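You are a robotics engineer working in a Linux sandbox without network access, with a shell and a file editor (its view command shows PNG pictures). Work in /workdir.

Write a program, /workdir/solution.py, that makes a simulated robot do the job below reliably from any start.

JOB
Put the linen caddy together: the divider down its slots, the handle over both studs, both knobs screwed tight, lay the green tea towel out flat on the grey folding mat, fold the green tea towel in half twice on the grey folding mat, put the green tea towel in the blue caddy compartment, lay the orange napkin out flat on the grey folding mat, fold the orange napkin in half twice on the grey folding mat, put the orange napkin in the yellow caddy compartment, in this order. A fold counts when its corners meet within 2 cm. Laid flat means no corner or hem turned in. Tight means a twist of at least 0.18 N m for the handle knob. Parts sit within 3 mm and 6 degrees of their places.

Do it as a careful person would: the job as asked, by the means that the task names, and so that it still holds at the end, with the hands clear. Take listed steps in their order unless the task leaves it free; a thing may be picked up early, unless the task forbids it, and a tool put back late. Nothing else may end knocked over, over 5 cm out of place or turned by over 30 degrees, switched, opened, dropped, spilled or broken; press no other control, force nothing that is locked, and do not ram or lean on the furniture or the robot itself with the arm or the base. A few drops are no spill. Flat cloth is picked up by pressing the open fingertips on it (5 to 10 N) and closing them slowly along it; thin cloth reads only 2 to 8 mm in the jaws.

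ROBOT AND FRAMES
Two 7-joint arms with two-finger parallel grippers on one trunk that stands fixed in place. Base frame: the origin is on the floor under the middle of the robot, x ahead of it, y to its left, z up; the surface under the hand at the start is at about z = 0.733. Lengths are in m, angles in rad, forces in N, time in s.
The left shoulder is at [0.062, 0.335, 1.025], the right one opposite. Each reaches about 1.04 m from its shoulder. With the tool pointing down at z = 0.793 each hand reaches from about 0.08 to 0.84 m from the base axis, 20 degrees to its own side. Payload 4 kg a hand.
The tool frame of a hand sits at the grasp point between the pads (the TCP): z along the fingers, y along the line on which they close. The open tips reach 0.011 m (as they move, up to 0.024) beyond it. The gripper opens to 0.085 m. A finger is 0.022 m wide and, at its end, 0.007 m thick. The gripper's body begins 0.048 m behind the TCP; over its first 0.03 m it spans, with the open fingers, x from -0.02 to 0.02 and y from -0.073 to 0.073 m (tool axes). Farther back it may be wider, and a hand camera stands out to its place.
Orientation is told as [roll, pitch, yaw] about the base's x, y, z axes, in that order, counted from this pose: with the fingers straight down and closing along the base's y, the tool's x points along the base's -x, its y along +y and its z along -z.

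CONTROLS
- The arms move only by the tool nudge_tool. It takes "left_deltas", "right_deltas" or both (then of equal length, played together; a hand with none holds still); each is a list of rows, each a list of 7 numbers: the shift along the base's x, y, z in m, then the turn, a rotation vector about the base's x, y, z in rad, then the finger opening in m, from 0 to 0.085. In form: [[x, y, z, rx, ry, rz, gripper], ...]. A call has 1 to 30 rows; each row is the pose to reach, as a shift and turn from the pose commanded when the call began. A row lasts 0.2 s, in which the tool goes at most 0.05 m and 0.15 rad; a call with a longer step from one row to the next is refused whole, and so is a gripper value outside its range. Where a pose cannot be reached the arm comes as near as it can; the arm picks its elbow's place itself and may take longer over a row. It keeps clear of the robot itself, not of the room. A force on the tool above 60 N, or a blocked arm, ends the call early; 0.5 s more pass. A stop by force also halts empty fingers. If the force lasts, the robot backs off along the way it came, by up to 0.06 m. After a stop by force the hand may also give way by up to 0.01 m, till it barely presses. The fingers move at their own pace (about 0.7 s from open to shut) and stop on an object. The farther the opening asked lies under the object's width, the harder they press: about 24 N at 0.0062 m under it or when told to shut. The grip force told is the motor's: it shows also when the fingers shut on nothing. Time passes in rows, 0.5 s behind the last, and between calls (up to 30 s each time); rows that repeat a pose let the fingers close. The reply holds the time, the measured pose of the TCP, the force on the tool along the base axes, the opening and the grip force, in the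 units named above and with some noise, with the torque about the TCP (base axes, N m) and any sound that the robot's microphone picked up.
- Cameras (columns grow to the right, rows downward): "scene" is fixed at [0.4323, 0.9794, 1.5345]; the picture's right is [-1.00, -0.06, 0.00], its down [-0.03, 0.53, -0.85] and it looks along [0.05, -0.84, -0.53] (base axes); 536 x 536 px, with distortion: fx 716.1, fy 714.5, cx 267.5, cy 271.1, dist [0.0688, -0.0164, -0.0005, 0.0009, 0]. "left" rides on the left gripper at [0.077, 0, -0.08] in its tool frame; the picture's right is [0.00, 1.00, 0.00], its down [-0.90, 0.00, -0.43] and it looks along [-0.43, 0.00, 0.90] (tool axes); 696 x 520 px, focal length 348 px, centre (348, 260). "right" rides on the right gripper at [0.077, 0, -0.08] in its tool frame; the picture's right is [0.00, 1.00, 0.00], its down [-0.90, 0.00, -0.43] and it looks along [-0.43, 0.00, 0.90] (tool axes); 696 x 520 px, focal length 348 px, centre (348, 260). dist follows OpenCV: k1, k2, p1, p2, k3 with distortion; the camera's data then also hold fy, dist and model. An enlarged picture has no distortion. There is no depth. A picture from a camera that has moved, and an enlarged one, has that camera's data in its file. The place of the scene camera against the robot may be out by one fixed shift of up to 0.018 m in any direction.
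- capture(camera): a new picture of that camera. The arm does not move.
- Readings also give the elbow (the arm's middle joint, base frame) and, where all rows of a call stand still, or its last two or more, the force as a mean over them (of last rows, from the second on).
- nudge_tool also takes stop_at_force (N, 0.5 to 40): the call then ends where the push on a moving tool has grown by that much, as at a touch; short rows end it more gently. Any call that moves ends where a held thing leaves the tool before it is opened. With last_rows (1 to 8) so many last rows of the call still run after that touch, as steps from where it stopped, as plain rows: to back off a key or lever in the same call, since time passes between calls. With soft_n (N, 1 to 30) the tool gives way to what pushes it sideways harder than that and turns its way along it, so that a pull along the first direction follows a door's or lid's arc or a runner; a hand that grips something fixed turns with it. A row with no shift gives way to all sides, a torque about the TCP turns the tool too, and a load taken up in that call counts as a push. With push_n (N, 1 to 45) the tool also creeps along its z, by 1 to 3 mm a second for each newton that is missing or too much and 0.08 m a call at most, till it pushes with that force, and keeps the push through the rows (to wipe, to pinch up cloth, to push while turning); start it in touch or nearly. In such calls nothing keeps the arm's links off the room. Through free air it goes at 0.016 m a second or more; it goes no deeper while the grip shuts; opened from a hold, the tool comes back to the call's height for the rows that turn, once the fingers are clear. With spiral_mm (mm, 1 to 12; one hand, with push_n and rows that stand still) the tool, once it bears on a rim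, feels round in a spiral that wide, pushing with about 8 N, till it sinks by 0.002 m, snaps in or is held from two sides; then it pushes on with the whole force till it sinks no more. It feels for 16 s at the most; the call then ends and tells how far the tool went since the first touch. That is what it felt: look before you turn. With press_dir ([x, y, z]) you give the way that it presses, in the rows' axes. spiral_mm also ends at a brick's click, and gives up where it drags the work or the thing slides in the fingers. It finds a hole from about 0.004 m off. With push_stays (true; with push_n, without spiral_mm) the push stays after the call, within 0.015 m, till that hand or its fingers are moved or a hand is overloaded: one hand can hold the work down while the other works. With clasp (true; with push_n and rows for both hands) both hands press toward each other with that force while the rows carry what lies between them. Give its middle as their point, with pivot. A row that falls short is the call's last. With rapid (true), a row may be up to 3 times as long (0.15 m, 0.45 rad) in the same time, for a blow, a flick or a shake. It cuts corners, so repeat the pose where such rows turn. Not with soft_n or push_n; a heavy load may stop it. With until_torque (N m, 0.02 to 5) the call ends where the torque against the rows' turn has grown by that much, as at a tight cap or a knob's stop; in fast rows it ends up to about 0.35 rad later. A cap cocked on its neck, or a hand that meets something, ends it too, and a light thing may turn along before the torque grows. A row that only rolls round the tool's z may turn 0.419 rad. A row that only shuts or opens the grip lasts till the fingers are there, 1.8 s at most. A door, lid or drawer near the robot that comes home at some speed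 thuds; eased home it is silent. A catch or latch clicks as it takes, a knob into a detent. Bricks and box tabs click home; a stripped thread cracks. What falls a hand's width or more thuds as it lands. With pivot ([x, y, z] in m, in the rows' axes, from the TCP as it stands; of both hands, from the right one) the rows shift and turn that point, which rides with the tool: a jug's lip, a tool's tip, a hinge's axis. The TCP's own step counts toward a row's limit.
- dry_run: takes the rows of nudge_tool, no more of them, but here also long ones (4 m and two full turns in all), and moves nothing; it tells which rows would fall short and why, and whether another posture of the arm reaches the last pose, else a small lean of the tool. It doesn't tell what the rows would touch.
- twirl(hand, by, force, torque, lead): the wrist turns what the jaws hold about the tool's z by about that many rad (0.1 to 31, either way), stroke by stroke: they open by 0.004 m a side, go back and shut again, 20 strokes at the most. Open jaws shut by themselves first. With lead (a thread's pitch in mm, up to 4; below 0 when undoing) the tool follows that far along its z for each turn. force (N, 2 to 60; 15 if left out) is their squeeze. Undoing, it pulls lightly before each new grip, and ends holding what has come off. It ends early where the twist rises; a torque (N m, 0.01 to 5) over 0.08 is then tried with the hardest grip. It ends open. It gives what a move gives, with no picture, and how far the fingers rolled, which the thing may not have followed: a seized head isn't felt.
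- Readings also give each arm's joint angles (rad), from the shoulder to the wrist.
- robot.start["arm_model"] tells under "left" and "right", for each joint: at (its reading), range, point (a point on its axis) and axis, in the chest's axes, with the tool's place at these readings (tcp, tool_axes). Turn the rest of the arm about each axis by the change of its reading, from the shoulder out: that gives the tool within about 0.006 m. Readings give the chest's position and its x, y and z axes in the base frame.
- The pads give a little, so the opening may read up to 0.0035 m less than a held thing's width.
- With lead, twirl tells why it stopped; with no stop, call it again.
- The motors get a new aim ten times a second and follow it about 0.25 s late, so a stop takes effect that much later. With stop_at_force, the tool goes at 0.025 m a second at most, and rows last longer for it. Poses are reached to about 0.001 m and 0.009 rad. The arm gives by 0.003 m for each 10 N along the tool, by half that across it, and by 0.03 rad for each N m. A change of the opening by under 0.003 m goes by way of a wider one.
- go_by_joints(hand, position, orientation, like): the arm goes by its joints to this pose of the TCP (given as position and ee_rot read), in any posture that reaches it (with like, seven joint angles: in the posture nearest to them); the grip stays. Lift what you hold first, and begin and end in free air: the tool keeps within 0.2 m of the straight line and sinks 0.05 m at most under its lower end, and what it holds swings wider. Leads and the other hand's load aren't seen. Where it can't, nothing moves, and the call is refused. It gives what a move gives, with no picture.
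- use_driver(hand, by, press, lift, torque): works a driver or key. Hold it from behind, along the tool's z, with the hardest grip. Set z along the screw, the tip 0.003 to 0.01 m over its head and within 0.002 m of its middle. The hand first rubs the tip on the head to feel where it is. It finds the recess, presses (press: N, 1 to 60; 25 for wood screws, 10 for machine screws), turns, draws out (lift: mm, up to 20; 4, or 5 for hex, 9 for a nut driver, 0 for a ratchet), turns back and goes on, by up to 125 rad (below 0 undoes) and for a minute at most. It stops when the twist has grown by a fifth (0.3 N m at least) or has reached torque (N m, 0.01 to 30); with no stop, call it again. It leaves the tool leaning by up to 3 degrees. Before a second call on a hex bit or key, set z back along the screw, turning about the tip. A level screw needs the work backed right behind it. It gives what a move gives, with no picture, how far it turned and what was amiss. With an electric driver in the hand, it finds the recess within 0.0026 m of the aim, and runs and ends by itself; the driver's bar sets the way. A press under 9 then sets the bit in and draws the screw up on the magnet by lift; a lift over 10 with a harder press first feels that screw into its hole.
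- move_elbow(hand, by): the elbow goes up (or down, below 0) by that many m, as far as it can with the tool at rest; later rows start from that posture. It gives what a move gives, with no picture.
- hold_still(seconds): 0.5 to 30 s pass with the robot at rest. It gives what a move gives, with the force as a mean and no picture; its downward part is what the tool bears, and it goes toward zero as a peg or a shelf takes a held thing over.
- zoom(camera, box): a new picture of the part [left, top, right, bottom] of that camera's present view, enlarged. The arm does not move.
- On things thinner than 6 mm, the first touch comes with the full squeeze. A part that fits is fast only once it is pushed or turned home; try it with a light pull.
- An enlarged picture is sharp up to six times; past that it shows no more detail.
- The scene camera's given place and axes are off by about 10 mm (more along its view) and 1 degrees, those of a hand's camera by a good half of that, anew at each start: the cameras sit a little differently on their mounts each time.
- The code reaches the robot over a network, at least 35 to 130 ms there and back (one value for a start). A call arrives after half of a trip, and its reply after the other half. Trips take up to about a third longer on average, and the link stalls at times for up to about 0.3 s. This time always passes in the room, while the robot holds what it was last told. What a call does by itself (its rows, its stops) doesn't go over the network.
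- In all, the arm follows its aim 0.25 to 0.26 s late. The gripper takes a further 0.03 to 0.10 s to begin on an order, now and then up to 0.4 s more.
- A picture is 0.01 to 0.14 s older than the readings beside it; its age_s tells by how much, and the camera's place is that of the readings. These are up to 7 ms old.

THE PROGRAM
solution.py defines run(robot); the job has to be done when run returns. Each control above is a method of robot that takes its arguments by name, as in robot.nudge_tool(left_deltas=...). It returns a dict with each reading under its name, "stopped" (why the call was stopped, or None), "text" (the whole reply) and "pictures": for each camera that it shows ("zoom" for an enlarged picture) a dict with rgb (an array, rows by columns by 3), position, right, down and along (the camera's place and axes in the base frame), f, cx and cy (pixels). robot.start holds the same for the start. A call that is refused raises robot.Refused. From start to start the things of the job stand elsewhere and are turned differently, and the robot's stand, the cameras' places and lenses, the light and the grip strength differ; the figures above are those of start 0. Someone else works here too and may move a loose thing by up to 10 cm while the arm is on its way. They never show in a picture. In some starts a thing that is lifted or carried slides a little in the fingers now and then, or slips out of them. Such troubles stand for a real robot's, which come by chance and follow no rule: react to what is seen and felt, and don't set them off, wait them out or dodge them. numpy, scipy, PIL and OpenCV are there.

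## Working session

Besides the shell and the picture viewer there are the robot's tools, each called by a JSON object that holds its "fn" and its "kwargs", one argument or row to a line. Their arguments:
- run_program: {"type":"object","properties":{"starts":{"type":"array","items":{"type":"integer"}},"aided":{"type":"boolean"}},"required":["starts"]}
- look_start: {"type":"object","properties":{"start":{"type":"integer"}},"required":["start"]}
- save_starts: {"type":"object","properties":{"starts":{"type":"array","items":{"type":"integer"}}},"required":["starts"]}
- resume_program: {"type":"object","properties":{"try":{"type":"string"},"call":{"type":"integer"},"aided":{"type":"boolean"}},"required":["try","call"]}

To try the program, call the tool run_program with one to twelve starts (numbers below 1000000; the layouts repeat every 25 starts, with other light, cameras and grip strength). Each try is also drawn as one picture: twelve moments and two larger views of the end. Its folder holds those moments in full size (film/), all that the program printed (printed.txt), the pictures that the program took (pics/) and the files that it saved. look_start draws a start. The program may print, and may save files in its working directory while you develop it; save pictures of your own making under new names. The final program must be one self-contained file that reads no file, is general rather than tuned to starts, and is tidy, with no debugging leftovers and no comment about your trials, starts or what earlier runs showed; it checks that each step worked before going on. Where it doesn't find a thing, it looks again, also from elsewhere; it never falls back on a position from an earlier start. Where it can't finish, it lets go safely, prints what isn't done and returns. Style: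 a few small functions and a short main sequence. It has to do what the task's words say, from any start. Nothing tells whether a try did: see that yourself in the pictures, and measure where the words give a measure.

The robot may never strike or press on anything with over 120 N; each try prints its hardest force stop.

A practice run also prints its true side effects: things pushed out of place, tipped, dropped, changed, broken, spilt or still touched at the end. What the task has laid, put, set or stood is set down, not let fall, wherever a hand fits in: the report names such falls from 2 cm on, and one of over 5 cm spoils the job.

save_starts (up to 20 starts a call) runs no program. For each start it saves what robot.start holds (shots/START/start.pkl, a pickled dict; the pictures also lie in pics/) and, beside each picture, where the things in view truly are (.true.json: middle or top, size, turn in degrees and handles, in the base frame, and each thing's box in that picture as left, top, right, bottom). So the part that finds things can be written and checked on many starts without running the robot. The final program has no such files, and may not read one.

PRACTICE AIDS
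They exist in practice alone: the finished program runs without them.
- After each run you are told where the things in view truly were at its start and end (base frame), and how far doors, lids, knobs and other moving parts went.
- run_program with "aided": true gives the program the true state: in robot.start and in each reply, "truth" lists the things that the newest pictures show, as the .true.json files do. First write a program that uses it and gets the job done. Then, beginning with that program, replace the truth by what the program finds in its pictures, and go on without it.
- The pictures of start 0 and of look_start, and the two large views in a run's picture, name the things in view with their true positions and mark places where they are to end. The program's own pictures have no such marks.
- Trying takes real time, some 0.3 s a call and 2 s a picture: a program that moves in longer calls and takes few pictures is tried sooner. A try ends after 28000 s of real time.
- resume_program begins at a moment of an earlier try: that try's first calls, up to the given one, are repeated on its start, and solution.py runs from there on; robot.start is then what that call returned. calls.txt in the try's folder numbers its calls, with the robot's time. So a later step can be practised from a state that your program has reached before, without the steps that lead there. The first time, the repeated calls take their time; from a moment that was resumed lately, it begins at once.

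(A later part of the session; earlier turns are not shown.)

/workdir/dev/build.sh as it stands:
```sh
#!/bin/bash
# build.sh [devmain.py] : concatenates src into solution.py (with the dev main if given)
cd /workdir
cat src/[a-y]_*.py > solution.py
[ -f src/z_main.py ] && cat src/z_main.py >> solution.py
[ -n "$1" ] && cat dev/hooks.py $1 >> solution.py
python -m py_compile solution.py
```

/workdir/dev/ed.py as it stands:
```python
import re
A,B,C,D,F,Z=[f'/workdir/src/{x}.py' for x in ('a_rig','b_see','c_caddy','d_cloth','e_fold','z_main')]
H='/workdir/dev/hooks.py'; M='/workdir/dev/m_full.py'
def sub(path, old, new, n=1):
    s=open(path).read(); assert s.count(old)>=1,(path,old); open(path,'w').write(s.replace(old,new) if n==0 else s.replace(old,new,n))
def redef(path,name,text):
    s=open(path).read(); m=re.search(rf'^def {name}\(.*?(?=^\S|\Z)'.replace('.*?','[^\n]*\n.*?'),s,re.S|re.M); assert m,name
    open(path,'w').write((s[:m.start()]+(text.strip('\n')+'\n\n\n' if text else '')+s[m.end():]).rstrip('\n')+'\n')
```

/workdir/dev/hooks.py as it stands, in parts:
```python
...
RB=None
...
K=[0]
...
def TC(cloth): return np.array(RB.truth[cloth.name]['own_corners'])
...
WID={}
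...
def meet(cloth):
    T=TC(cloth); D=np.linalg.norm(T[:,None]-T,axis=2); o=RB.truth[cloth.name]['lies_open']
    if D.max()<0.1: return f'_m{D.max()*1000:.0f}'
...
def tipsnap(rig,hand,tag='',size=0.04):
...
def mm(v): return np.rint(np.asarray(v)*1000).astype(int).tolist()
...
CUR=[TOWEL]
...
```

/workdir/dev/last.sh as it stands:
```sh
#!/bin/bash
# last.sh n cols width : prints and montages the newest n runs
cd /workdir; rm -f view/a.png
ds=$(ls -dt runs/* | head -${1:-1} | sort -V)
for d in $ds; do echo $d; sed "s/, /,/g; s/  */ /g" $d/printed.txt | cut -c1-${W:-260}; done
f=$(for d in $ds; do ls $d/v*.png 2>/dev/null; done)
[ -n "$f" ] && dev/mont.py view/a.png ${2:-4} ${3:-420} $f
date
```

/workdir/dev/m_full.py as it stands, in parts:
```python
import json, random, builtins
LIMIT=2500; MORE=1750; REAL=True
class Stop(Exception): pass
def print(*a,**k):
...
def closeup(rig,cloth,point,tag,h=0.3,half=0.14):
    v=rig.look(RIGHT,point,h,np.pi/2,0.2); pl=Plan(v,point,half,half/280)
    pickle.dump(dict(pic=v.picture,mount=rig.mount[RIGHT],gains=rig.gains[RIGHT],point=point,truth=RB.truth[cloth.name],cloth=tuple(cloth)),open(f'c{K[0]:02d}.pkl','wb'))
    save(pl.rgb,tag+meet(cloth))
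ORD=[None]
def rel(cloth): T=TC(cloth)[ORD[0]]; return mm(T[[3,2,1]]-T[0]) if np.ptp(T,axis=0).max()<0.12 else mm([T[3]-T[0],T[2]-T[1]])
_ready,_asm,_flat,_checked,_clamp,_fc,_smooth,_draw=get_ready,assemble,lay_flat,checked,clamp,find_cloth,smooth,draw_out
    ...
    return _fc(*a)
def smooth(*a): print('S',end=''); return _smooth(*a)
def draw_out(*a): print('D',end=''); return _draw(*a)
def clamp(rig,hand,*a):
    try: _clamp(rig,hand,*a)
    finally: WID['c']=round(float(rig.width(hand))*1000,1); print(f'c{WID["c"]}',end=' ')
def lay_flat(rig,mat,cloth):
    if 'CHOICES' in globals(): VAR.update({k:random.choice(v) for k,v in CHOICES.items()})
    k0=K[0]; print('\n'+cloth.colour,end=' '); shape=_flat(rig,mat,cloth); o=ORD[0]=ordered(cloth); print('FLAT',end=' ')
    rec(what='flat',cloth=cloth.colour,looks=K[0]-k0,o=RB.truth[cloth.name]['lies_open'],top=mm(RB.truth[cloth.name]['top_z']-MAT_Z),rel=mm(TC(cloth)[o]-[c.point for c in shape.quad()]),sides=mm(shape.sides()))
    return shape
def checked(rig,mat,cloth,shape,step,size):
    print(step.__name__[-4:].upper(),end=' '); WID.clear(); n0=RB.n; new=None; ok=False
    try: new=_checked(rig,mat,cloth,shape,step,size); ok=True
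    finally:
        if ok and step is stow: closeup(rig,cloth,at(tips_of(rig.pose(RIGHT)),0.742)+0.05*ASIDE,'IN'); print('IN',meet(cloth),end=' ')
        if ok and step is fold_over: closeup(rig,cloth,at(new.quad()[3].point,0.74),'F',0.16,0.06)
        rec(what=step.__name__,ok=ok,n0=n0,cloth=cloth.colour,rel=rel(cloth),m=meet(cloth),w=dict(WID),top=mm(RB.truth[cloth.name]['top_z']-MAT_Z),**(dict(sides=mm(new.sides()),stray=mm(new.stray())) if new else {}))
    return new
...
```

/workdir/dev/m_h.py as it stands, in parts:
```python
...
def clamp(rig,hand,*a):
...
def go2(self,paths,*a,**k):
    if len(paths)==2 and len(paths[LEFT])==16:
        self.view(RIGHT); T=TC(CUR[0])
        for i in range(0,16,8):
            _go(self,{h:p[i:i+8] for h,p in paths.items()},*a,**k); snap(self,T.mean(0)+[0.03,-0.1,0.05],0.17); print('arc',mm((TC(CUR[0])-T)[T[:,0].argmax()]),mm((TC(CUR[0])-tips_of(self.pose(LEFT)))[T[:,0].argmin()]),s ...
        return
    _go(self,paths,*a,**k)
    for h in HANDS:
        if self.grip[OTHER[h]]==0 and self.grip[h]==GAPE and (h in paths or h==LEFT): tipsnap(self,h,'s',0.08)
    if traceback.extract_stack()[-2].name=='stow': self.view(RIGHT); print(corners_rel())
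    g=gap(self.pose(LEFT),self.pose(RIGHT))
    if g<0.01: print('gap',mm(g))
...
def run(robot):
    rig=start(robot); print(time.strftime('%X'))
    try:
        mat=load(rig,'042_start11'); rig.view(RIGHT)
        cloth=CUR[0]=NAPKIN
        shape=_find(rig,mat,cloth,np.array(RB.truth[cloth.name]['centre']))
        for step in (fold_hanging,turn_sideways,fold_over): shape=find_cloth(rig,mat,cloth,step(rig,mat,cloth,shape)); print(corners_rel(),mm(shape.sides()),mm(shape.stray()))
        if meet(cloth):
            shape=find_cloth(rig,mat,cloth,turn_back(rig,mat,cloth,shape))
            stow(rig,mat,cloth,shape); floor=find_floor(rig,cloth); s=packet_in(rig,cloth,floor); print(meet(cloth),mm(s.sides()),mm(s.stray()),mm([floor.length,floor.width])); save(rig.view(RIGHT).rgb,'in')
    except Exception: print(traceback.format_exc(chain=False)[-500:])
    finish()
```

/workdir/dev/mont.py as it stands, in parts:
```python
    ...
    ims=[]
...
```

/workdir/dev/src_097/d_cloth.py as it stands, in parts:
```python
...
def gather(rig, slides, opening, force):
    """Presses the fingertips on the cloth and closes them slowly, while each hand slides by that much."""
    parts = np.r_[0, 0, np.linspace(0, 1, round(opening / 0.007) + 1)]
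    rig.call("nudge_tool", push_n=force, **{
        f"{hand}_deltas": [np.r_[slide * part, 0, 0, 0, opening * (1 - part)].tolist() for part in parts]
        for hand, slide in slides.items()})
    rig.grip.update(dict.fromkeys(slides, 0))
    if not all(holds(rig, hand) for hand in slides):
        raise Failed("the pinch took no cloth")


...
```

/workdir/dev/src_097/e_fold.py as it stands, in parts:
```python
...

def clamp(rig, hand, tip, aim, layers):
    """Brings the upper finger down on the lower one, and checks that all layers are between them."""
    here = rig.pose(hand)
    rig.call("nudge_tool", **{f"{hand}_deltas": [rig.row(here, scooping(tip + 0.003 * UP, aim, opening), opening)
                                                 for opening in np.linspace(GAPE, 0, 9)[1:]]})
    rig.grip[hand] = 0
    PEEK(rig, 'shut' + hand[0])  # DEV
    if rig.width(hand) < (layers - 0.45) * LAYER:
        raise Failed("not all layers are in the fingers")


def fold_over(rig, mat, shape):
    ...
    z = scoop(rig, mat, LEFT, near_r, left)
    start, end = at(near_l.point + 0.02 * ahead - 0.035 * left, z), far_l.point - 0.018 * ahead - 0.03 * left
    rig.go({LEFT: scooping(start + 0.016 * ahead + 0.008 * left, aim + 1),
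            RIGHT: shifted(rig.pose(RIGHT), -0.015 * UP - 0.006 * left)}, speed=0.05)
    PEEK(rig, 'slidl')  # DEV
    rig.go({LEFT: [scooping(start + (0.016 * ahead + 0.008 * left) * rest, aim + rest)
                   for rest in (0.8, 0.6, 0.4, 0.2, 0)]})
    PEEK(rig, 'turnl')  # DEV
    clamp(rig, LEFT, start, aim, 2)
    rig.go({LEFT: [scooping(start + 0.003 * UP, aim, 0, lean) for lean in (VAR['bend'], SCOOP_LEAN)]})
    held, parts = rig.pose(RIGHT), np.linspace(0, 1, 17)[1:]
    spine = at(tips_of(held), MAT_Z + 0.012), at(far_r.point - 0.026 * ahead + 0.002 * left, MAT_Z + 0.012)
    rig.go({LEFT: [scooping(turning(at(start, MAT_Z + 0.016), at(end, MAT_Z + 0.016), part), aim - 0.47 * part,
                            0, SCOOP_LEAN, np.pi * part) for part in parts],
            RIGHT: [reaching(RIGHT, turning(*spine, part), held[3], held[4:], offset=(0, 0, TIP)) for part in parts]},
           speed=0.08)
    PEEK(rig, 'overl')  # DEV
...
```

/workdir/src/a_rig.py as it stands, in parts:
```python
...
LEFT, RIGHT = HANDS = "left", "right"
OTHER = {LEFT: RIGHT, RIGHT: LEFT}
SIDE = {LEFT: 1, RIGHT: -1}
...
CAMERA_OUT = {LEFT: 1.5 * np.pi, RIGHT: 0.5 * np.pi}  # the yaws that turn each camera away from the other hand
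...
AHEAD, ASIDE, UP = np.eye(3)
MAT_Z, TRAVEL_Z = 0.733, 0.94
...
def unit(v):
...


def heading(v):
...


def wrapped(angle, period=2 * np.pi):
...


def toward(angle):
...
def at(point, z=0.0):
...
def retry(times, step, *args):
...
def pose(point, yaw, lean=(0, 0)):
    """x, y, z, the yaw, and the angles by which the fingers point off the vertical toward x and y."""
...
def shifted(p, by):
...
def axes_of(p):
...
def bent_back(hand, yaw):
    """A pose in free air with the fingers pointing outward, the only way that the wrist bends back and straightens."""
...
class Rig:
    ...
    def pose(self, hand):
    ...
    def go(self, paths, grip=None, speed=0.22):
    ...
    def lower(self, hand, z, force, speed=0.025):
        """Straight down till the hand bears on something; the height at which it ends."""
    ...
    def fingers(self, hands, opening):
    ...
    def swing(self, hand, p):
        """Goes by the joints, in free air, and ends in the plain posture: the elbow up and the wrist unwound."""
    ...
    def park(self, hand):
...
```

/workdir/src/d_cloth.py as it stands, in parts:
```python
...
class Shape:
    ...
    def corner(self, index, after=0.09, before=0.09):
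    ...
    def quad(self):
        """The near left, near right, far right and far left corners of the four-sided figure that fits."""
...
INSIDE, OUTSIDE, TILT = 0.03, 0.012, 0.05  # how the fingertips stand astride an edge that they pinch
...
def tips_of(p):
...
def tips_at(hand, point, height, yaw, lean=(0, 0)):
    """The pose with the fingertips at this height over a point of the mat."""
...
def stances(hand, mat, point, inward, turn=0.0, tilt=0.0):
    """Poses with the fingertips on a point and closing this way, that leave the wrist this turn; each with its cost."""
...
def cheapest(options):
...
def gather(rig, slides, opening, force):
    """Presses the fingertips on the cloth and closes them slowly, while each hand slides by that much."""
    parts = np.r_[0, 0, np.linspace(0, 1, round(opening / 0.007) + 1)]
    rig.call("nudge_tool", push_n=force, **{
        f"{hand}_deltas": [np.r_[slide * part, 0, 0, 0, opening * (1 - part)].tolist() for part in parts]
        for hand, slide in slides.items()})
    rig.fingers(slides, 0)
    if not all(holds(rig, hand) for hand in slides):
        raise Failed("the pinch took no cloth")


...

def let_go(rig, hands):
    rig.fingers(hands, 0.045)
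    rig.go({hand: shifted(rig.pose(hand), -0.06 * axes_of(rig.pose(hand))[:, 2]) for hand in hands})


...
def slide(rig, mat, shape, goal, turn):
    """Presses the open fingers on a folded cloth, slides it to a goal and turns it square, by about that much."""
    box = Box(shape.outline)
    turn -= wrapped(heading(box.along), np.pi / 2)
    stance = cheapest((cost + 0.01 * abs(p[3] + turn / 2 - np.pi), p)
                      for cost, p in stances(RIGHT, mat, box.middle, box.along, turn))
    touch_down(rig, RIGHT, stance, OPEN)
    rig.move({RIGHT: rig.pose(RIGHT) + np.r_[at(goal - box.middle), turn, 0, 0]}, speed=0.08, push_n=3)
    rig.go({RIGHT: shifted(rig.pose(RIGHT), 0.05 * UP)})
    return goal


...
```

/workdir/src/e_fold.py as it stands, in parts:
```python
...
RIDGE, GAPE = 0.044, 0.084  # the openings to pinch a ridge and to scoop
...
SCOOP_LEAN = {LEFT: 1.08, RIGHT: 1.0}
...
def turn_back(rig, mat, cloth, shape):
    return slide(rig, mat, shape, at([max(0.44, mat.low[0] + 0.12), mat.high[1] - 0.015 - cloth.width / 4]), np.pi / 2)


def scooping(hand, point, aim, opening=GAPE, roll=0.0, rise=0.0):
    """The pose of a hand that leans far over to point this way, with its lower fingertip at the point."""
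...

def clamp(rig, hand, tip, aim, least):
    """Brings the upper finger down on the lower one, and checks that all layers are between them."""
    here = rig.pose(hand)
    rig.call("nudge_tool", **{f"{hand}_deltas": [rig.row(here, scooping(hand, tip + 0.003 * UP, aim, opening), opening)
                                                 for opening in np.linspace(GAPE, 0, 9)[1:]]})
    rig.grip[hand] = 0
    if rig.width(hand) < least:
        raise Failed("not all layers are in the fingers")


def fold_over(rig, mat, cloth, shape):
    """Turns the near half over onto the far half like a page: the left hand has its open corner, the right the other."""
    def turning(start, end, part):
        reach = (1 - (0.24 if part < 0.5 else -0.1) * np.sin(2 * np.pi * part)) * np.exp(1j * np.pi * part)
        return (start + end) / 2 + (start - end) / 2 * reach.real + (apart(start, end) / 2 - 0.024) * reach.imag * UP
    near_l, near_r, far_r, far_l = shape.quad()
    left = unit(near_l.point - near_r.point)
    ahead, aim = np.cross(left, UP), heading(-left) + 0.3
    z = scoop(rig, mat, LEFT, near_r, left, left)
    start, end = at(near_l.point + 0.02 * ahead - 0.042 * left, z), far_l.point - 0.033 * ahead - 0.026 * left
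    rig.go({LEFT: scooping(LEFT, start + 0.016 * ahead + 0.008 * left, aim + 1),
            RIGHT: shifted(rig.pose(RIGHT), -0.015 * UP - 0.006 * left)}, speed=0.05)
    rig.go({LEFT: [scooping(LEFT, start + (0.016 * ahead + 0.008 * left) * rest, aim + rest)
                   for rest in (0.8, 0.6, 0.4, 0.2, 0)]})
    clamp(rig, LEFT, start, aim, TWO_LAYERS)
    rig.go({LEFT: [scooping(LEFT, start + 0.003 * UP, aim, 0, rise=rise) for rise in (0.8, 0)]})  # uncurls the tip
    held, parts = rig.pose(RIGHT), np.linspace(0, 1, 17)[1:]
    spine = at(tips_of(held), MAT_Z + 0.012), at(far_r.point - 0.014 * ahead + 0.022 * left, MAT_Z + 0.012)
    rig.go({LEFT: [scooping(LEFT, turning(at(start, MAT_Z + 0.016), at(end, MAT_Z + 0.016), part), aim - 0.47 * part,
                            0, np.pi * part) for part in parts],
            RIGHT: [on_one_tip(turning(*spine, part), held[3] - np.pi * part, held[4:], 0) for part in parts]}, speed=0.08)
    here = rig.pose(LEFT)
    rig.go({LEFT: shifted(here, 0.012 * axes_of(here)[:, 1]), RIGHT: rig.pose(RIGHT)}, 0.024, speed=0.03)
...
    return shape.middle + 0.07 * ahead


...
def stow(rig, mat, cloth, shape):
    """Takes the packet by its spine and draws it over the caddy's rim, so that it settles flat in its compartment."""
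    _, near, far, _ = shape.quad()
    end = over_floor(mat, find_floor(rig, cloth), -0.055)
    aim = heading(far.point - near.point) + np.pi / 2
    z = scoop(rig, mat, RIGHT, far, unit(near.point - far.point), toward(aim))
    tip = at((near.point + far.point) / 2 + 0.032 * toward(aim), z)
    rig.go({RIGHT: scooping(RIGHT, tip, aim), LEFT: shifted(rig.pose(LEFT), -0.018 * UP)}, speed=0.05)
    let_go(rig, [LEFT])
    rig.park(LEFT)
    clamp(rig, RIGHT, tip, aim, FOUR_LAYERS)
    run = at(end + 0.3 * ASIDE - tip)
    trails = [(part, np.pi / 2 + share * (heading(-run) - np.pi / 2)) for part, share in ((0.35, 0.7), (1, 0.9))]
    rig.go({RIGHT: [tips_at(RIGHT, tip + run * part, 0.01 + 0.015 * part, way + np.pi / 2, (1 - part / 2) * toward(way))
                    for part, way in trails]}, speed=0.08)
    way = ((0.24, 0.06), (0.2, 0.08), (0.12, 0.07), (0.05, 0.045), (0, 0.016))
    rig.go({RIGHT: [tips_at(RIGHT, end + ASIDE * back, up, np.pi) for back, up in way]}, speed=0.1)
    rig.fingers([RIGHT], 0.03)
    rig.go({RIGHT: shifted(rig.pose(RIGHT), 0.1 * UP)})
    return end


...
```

```bash
cd /workdir; python - <<'E'
import sys,re; sys.path.insert(0,'dev')
from ed import *
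sub(D,"    rig.fingers(slides, 0)\n","    rig.grip.update(dict.fromkeys(slides, 0))\n")
redef(F,'scoop','''
def scoop(rig, mat, hand, corner, edge, inward):
    """The other hand pinches a fold inward at a corner and lifts it, so that this one can slip a finger under the edge
    that runs from there. Gives the height at which that fingertip just clears the mat.
    """
    def lifting(up, slack):
        return tips_at(helper, hold + slack * corner.inward, up, stance[3], 0.6 * along)

    def under(depth, aside, z):
        return scooping(hand, at(corner.point + depth * across + (gate + aside) * along, z), heading(across) - 0.25)
    helper, along = OTHER[hand], unit(edge)
    across = unit(corner.inward - along * (corner.inward @ along))
    hold = corner.point + 0.009 * (across + along) + 0.018 * inward
    gate = (hold - corner.point) @ along + 0.042
    stance = cheapest((cost + 0.1 * abs(p[3] - CAMERA_OUT[helper]), p)
                      for cost, p in stances(helper, mat, hold, inward, 0, TILT))
    rig.park(helper)
    if hand == LEFT:
        rig.swing(LEFT, bent_back(LEFT, 1.2))
    way_in = [under(0.1 * (hand == LEFT), 0.06, MAT_Z + 0.07), under(-0.03, 0.06, MAT_Z + 0.025)]
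    rig.go({hand: way_in}, GAPE)
    z = rig.lower(hand, MAT_Z, 2) - under(0, 0, 0)[2] + 0.002
    rig.go({hand: under(-0.03, 0.06, z)})
    try:
        retry(2, pinch, rig, helper, stance, inward)
    except Failed:
        rig.park(helper)
        rig.go({hand: way_in[::-1]})
        raise
    rig.go({helper: [lifting(0.02, 0), lifting(0.06, 0.018)]}, speed=0.08)
    rig.go({hand: [under(-0.025, 0, z), under(0.045, 0, z), under(0.05, 0.02, z)]}, speed=0.05)
    rig.go({helper: lifting(0.04, 0), hand: under(0.04, max(0.03, edge @ along / 2 - gate), z)}, speed=0.05)
    return z
''')
sub(F,"scoop(rig, mat, LEFT, near_r, left, left)","scoop(rig, mat, LEFT, near_r, near_l.point - near_r.point, left)")
sub(F,"far, unit(near.point - far.point), toward(aim))","far, near.point - far.point, toward(aim))")
sub(F,"""    rig.go({RIGHT: scooping(RIGHT, tip, aim), LEFT: shifted(rig.pose(LEFT), -0.018 * UP)}, speed=0.05)
    let_go(rig, [LEFT])
    rig.park(LEFT)
    clamp(rig, RIGHT, tip, aim, FOUR_LAYERS)""","""    rig.go({LEFT: shifted(rig.pose(LEFT), -0.018 * UP)}, speed=0.05)
    let_go(rig, [LEFT])
    rig.park(LEFT)
    rig.go({RIGHT: scooping(RIGHT, tip, aim)}, speed=0.05)
    clamp(rig, RIGHT, tip, aim, 4)""")
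sub(F,"clamp(rig, LEFT, start, aim, TWO_LAYERS)","clamp(rig, LEFT, start, aim, 2)")
sub(F,"def clamp(rig, hand, tip, aim, least):","def clamp(rig, hand, tip, aim, layers):")
sub(F,"< least:","< layers * LAYER:")
sub(F,"TWO_LAYERS, FOUR_LAYERS = 0.0015, 0.0026  # the least that they read in the fingers","LAYER = 0.00055  # the least that a layer of cloth reads in the fingers")
sub(F,"at(near_l.point + 0.02 * ahead - 0.042 * left, z), far_l.point - 0.033 * ahead - 0.026 * left","at(near_l.point + 0.02 * ahead - 0.036 * left, z), far_l.point - 0.025 * ahead - 0.039 * left")
sub(F,"far_r.point - 0.014 * ahead + 0.022 * left","far_r.point - 0.016 * ahead + 0.026 * left")
sub(F,"max(0.44, mat.low[0] + 0.12)","min(0.5, mat.middle[0] - 0.055)")
sub(D,"    turn -= wrapped(heading(box.along), np.pi / 2)\n","    turn = 1.05 * (turn - wrapped(heading(box.along), np.pi / 2))  # the cloth lags a little behind the hand\n")
sub('dev/m_h.py',"        if self.grip[OTHER[h]]==0 and self.grip[h]==GAPE and (h in paths or h==LEFT): tipsnap(self,h,'s',0.08)","        if self.grip[OTHER[h]]==0 and self.grip[h]==GAPE and list(paths)==[h]: tipsnap(self,h,'s',0.08)")
sub('dev/m_h.py',"if meet(cloth):","if 0:")
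E
dev/build.sh dev/m_h.py
```

```text
(no output)
```

{"fn": "resume_program", "kwargs": {
  "try": "042_start11",
  "call": 329,
  "aided": true
}}

```text
start 11: the program ran to its end; ended at 883 s after 62 calls; force stops 0; side effects: none; picture: runs/111_start11/film.png
truly, at the start (base frame, m): caddy divider middle [0.327, -0.205, 0.761], turned 87.0 degrees; caddy handle middle [0.584, -0.222, 0.741], turned 6.0 degrees; handle knob middle [0.362, -0.456, 0.744], turned 138.0 degrees; handle knob middle [0.505, -0.376, 0.744], turned 36.0 degrees; green tea towel middle [0.294, 0.027, 0.747], its own corners [[0.287, 0.116, 0.731], [0.251, 0.057, 0.733], [0.389, -0.057, 0.734], [0.313, 0.005, 0.781]], 26% lying open; grey folding mat top [0.5, -0.285, 0.733], turned -90.0 degrees; blue caddy compartment top [0.378, -0.645, 0.736], turned -90.0 degrees; orange napkin middle [0.58, 0.085, 0.746], its own corners [[0.623, 0.095, 0.732], [0.668, 0.046, 0.734], [0.582, -0.029, 0.731], [0.518, 0.2, 0.732]], 31% lying open; yellow caddy compartment top [0.621, -0.645, 0.736], turned -90.0 degrees; linen caddy middle [0.49, -0.645, 0.805], turned -90.0 degrees; fountain tower middle [0.44, 0.278, 0.797], turned -90.0 degrees; fountain auger middle [0.535, 0.297, 0.819], turned -90.0 degrees; small tier middle [0.325, 0.293, 0.743], turned -90.0 degrees
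truly, at the end (base frame, m): caddy divider middle [0.51, -0.646, 0.764], turned 90.0 degrees; caddy handle middle [0.51, -0.645, 0.858], turned 90.0 degrees; handle knob middle [0.51, -0.762, 0.883], turned 138.0 degrees; handle knob middle [0.51, -0.528, 0.883], turned 36.0 degrees; green tea towel middle [0.363, -0.644, 0.747], its own corners [[0.303, -0.749, 0.737], [0.275, -0.54, 0.75], [0.256, -0.543, 0.771], [0.269, -0.743, 0.751]], 32% lying open; grey folding mat top [0.5, -0.285, 0.733], turned -90.0 degrees; blue caddy compartment top [0.378, -0.644, 0.736], turned -90.0 degrees; orange napkin middle [0.628, -0.192, 0.736], its own corners [[0.71, -0.137, 0.734], [0.714, -0.134, 0.735], [0.713, -0.125, 0.734], [0.708, -0.123, 0.742]], 26% lying open; yellow caddy compartment top [0.621, -0.645, 0.736], turned -90.0 degrees; fountain tower middle [0.44, 0.278, 0.797], turned -90.0 degrees; fountain crown middle [0.3, 0.398, 0.742], turned -90.0 degrees; tier spacer middle [0.29, 0.492, 0.738], turned -90.0 degrees; medium tier middle [0.425, 0.383, 0.743], turned -90.0 degrees; fountain auger middle [0.535, 0.297, 0.819], turned -90.0 degrees; tier spacer middle [0.29, 0.572, 0.738], turned -90.0 degrees; small tier middle [0.325, 0.293, 0.743], turned -90.0 degrees
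```

```bash
cd /workdir; dev/last.sh 1 4 380
```

```text
runs/111_start11
23:48:33
l2.0 r2.2 |0@21 o50_m5,9 [[-4,2,1],[0,-312,4],[-3,-308,-3]] [313,158,320,156] 9
|1@28 o51_m9,5 [[3,4,1],[-311,17,4],[-307,20,-3]] [155,319,155,314] 10
r3.9 c 2.0
[[292,12,-10],[294,16,-9],[-12,32,19],[-9,32,17]]
arc [-5,2,0] [0,32,22] [-0.3 0. 0.3]
arc [-4,3,0] [10,32,17] [-0.1 0.3 0.2]
|7@62 o26_m16 [[4,3,1],[3,12,0],[-2,14,8]] [155,161,167,155] 12
161 s 
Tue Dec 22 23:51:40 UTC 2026
```

```bash
cd /workdir; python - <<'E'
import sys,re; sys.path.insert(0,'dev')
from ed import *
sub(F,"""    rig.go({LEFT: shifted(here, 0.012 * axes_of(here)[:, 1]), RIGHT: rig.pose(RIGHT)}, 0.024, speed=0.03)
    rig.go({h: [shifted(rig.pose(h), 0.04 * left * SIDE[h] + up * UP) for up in (0.003, 0.06)] for h in HANDS}, speed=0.08)
""","""    rig.go({LEFT: shifted(here, 0.012 * axes_of(here)[:, 1])}, 0.024, speed=0.03)
    rig.go({LEFT: [shifted(rig.pose(LEFT), 0.045 * left + up * UP) for up in (0.003, 0.06)]}, speed=0.08)
    let_go(rig, [RIGHT], 0.012)
""")
sub(D,"""def let_go(rig, hands):
    rig.fingers(hands, 0.045)""","""def let_go(rig, hands, opening=0.045):
    rig.fingers(hands, opening)""")
sub(F,"far_r.point - 0.016 * ahead + 0.026 * left","far_r.point - 0.016 * ahead + 0.024 * left")
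sub(F,"far_l.point - 0.025 * ahead - 0.039 * left","far_l.point - 0.025 * ahead - 0.042 * left")
sub(F,"""    rig.fingers([RIGHT], 0.03)
    rig.go({RIGHT: shifted(rig.pose(RIGHT), 0.1 * UP)})
""","""    let_go(rig, [RIGHT], 0.03)
""")
sub(M,"LIMIT=2500; MORE=1750; REAL=True","LIMIT=1900; MORE=1500; REAL=False")
sub(M,"closeup(rig,cloth,at(tips_of(rig.pose(RIGHT)),0.742)+0.05*ASIDE,'IN')","closeup(rig,cloth,FLOOR[0].middle+0.006*UP,'IN',0.33)")
sub(M,"closeup(rig,cloth,at(new.quad()[3].point,0.74),'F',0.16,0.06)","closeup(rig,cloth,at(new.middle*0.5+0.5*new.quad()[3].point,0.74),'F',0.25,0.18)")
sub(M,"truth=RB.truth[cloth.name],cloth=tuple(cloth))","truth=RB.truth[cloth.name],cloth=tuple(cloth),floor=vars(FLOOR[0]) if FLOOR[0] else None)")
sub(M,"def smooth(*a): print('S',end=''); return _smooth(*a)","""def smooth(*a): print(f'S{a[2].short*1000:.0f}',end=' '); return _smooth(*a)
FLOOR=[None]; _ff=find_floor
def find_floor(*a): FLOOR[0]=_ff(*a); return FLOOR[0]""")
sub(M,"""print(f'c{WID["c"]}',end=' ')""","""print(f'c{WID["c"]}',end=' '); tipsnap(rig,hand,'c',0.08); WID['at']=mm(TC(CUR[0])[ORD[0]]-tips_of(rig.pose(hand)))""")
sub(M,"    k0=K[0]; print(","    CUR[0]=cloth; k0=K[0]; print(")
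sub(M,"rel=rel(cloth),","rel=rel(cloth),T=mm(TC(cloth)[ORD[0]]),")
E
dev/build.sh dev/m_full.py
```

```text
(no output)
```

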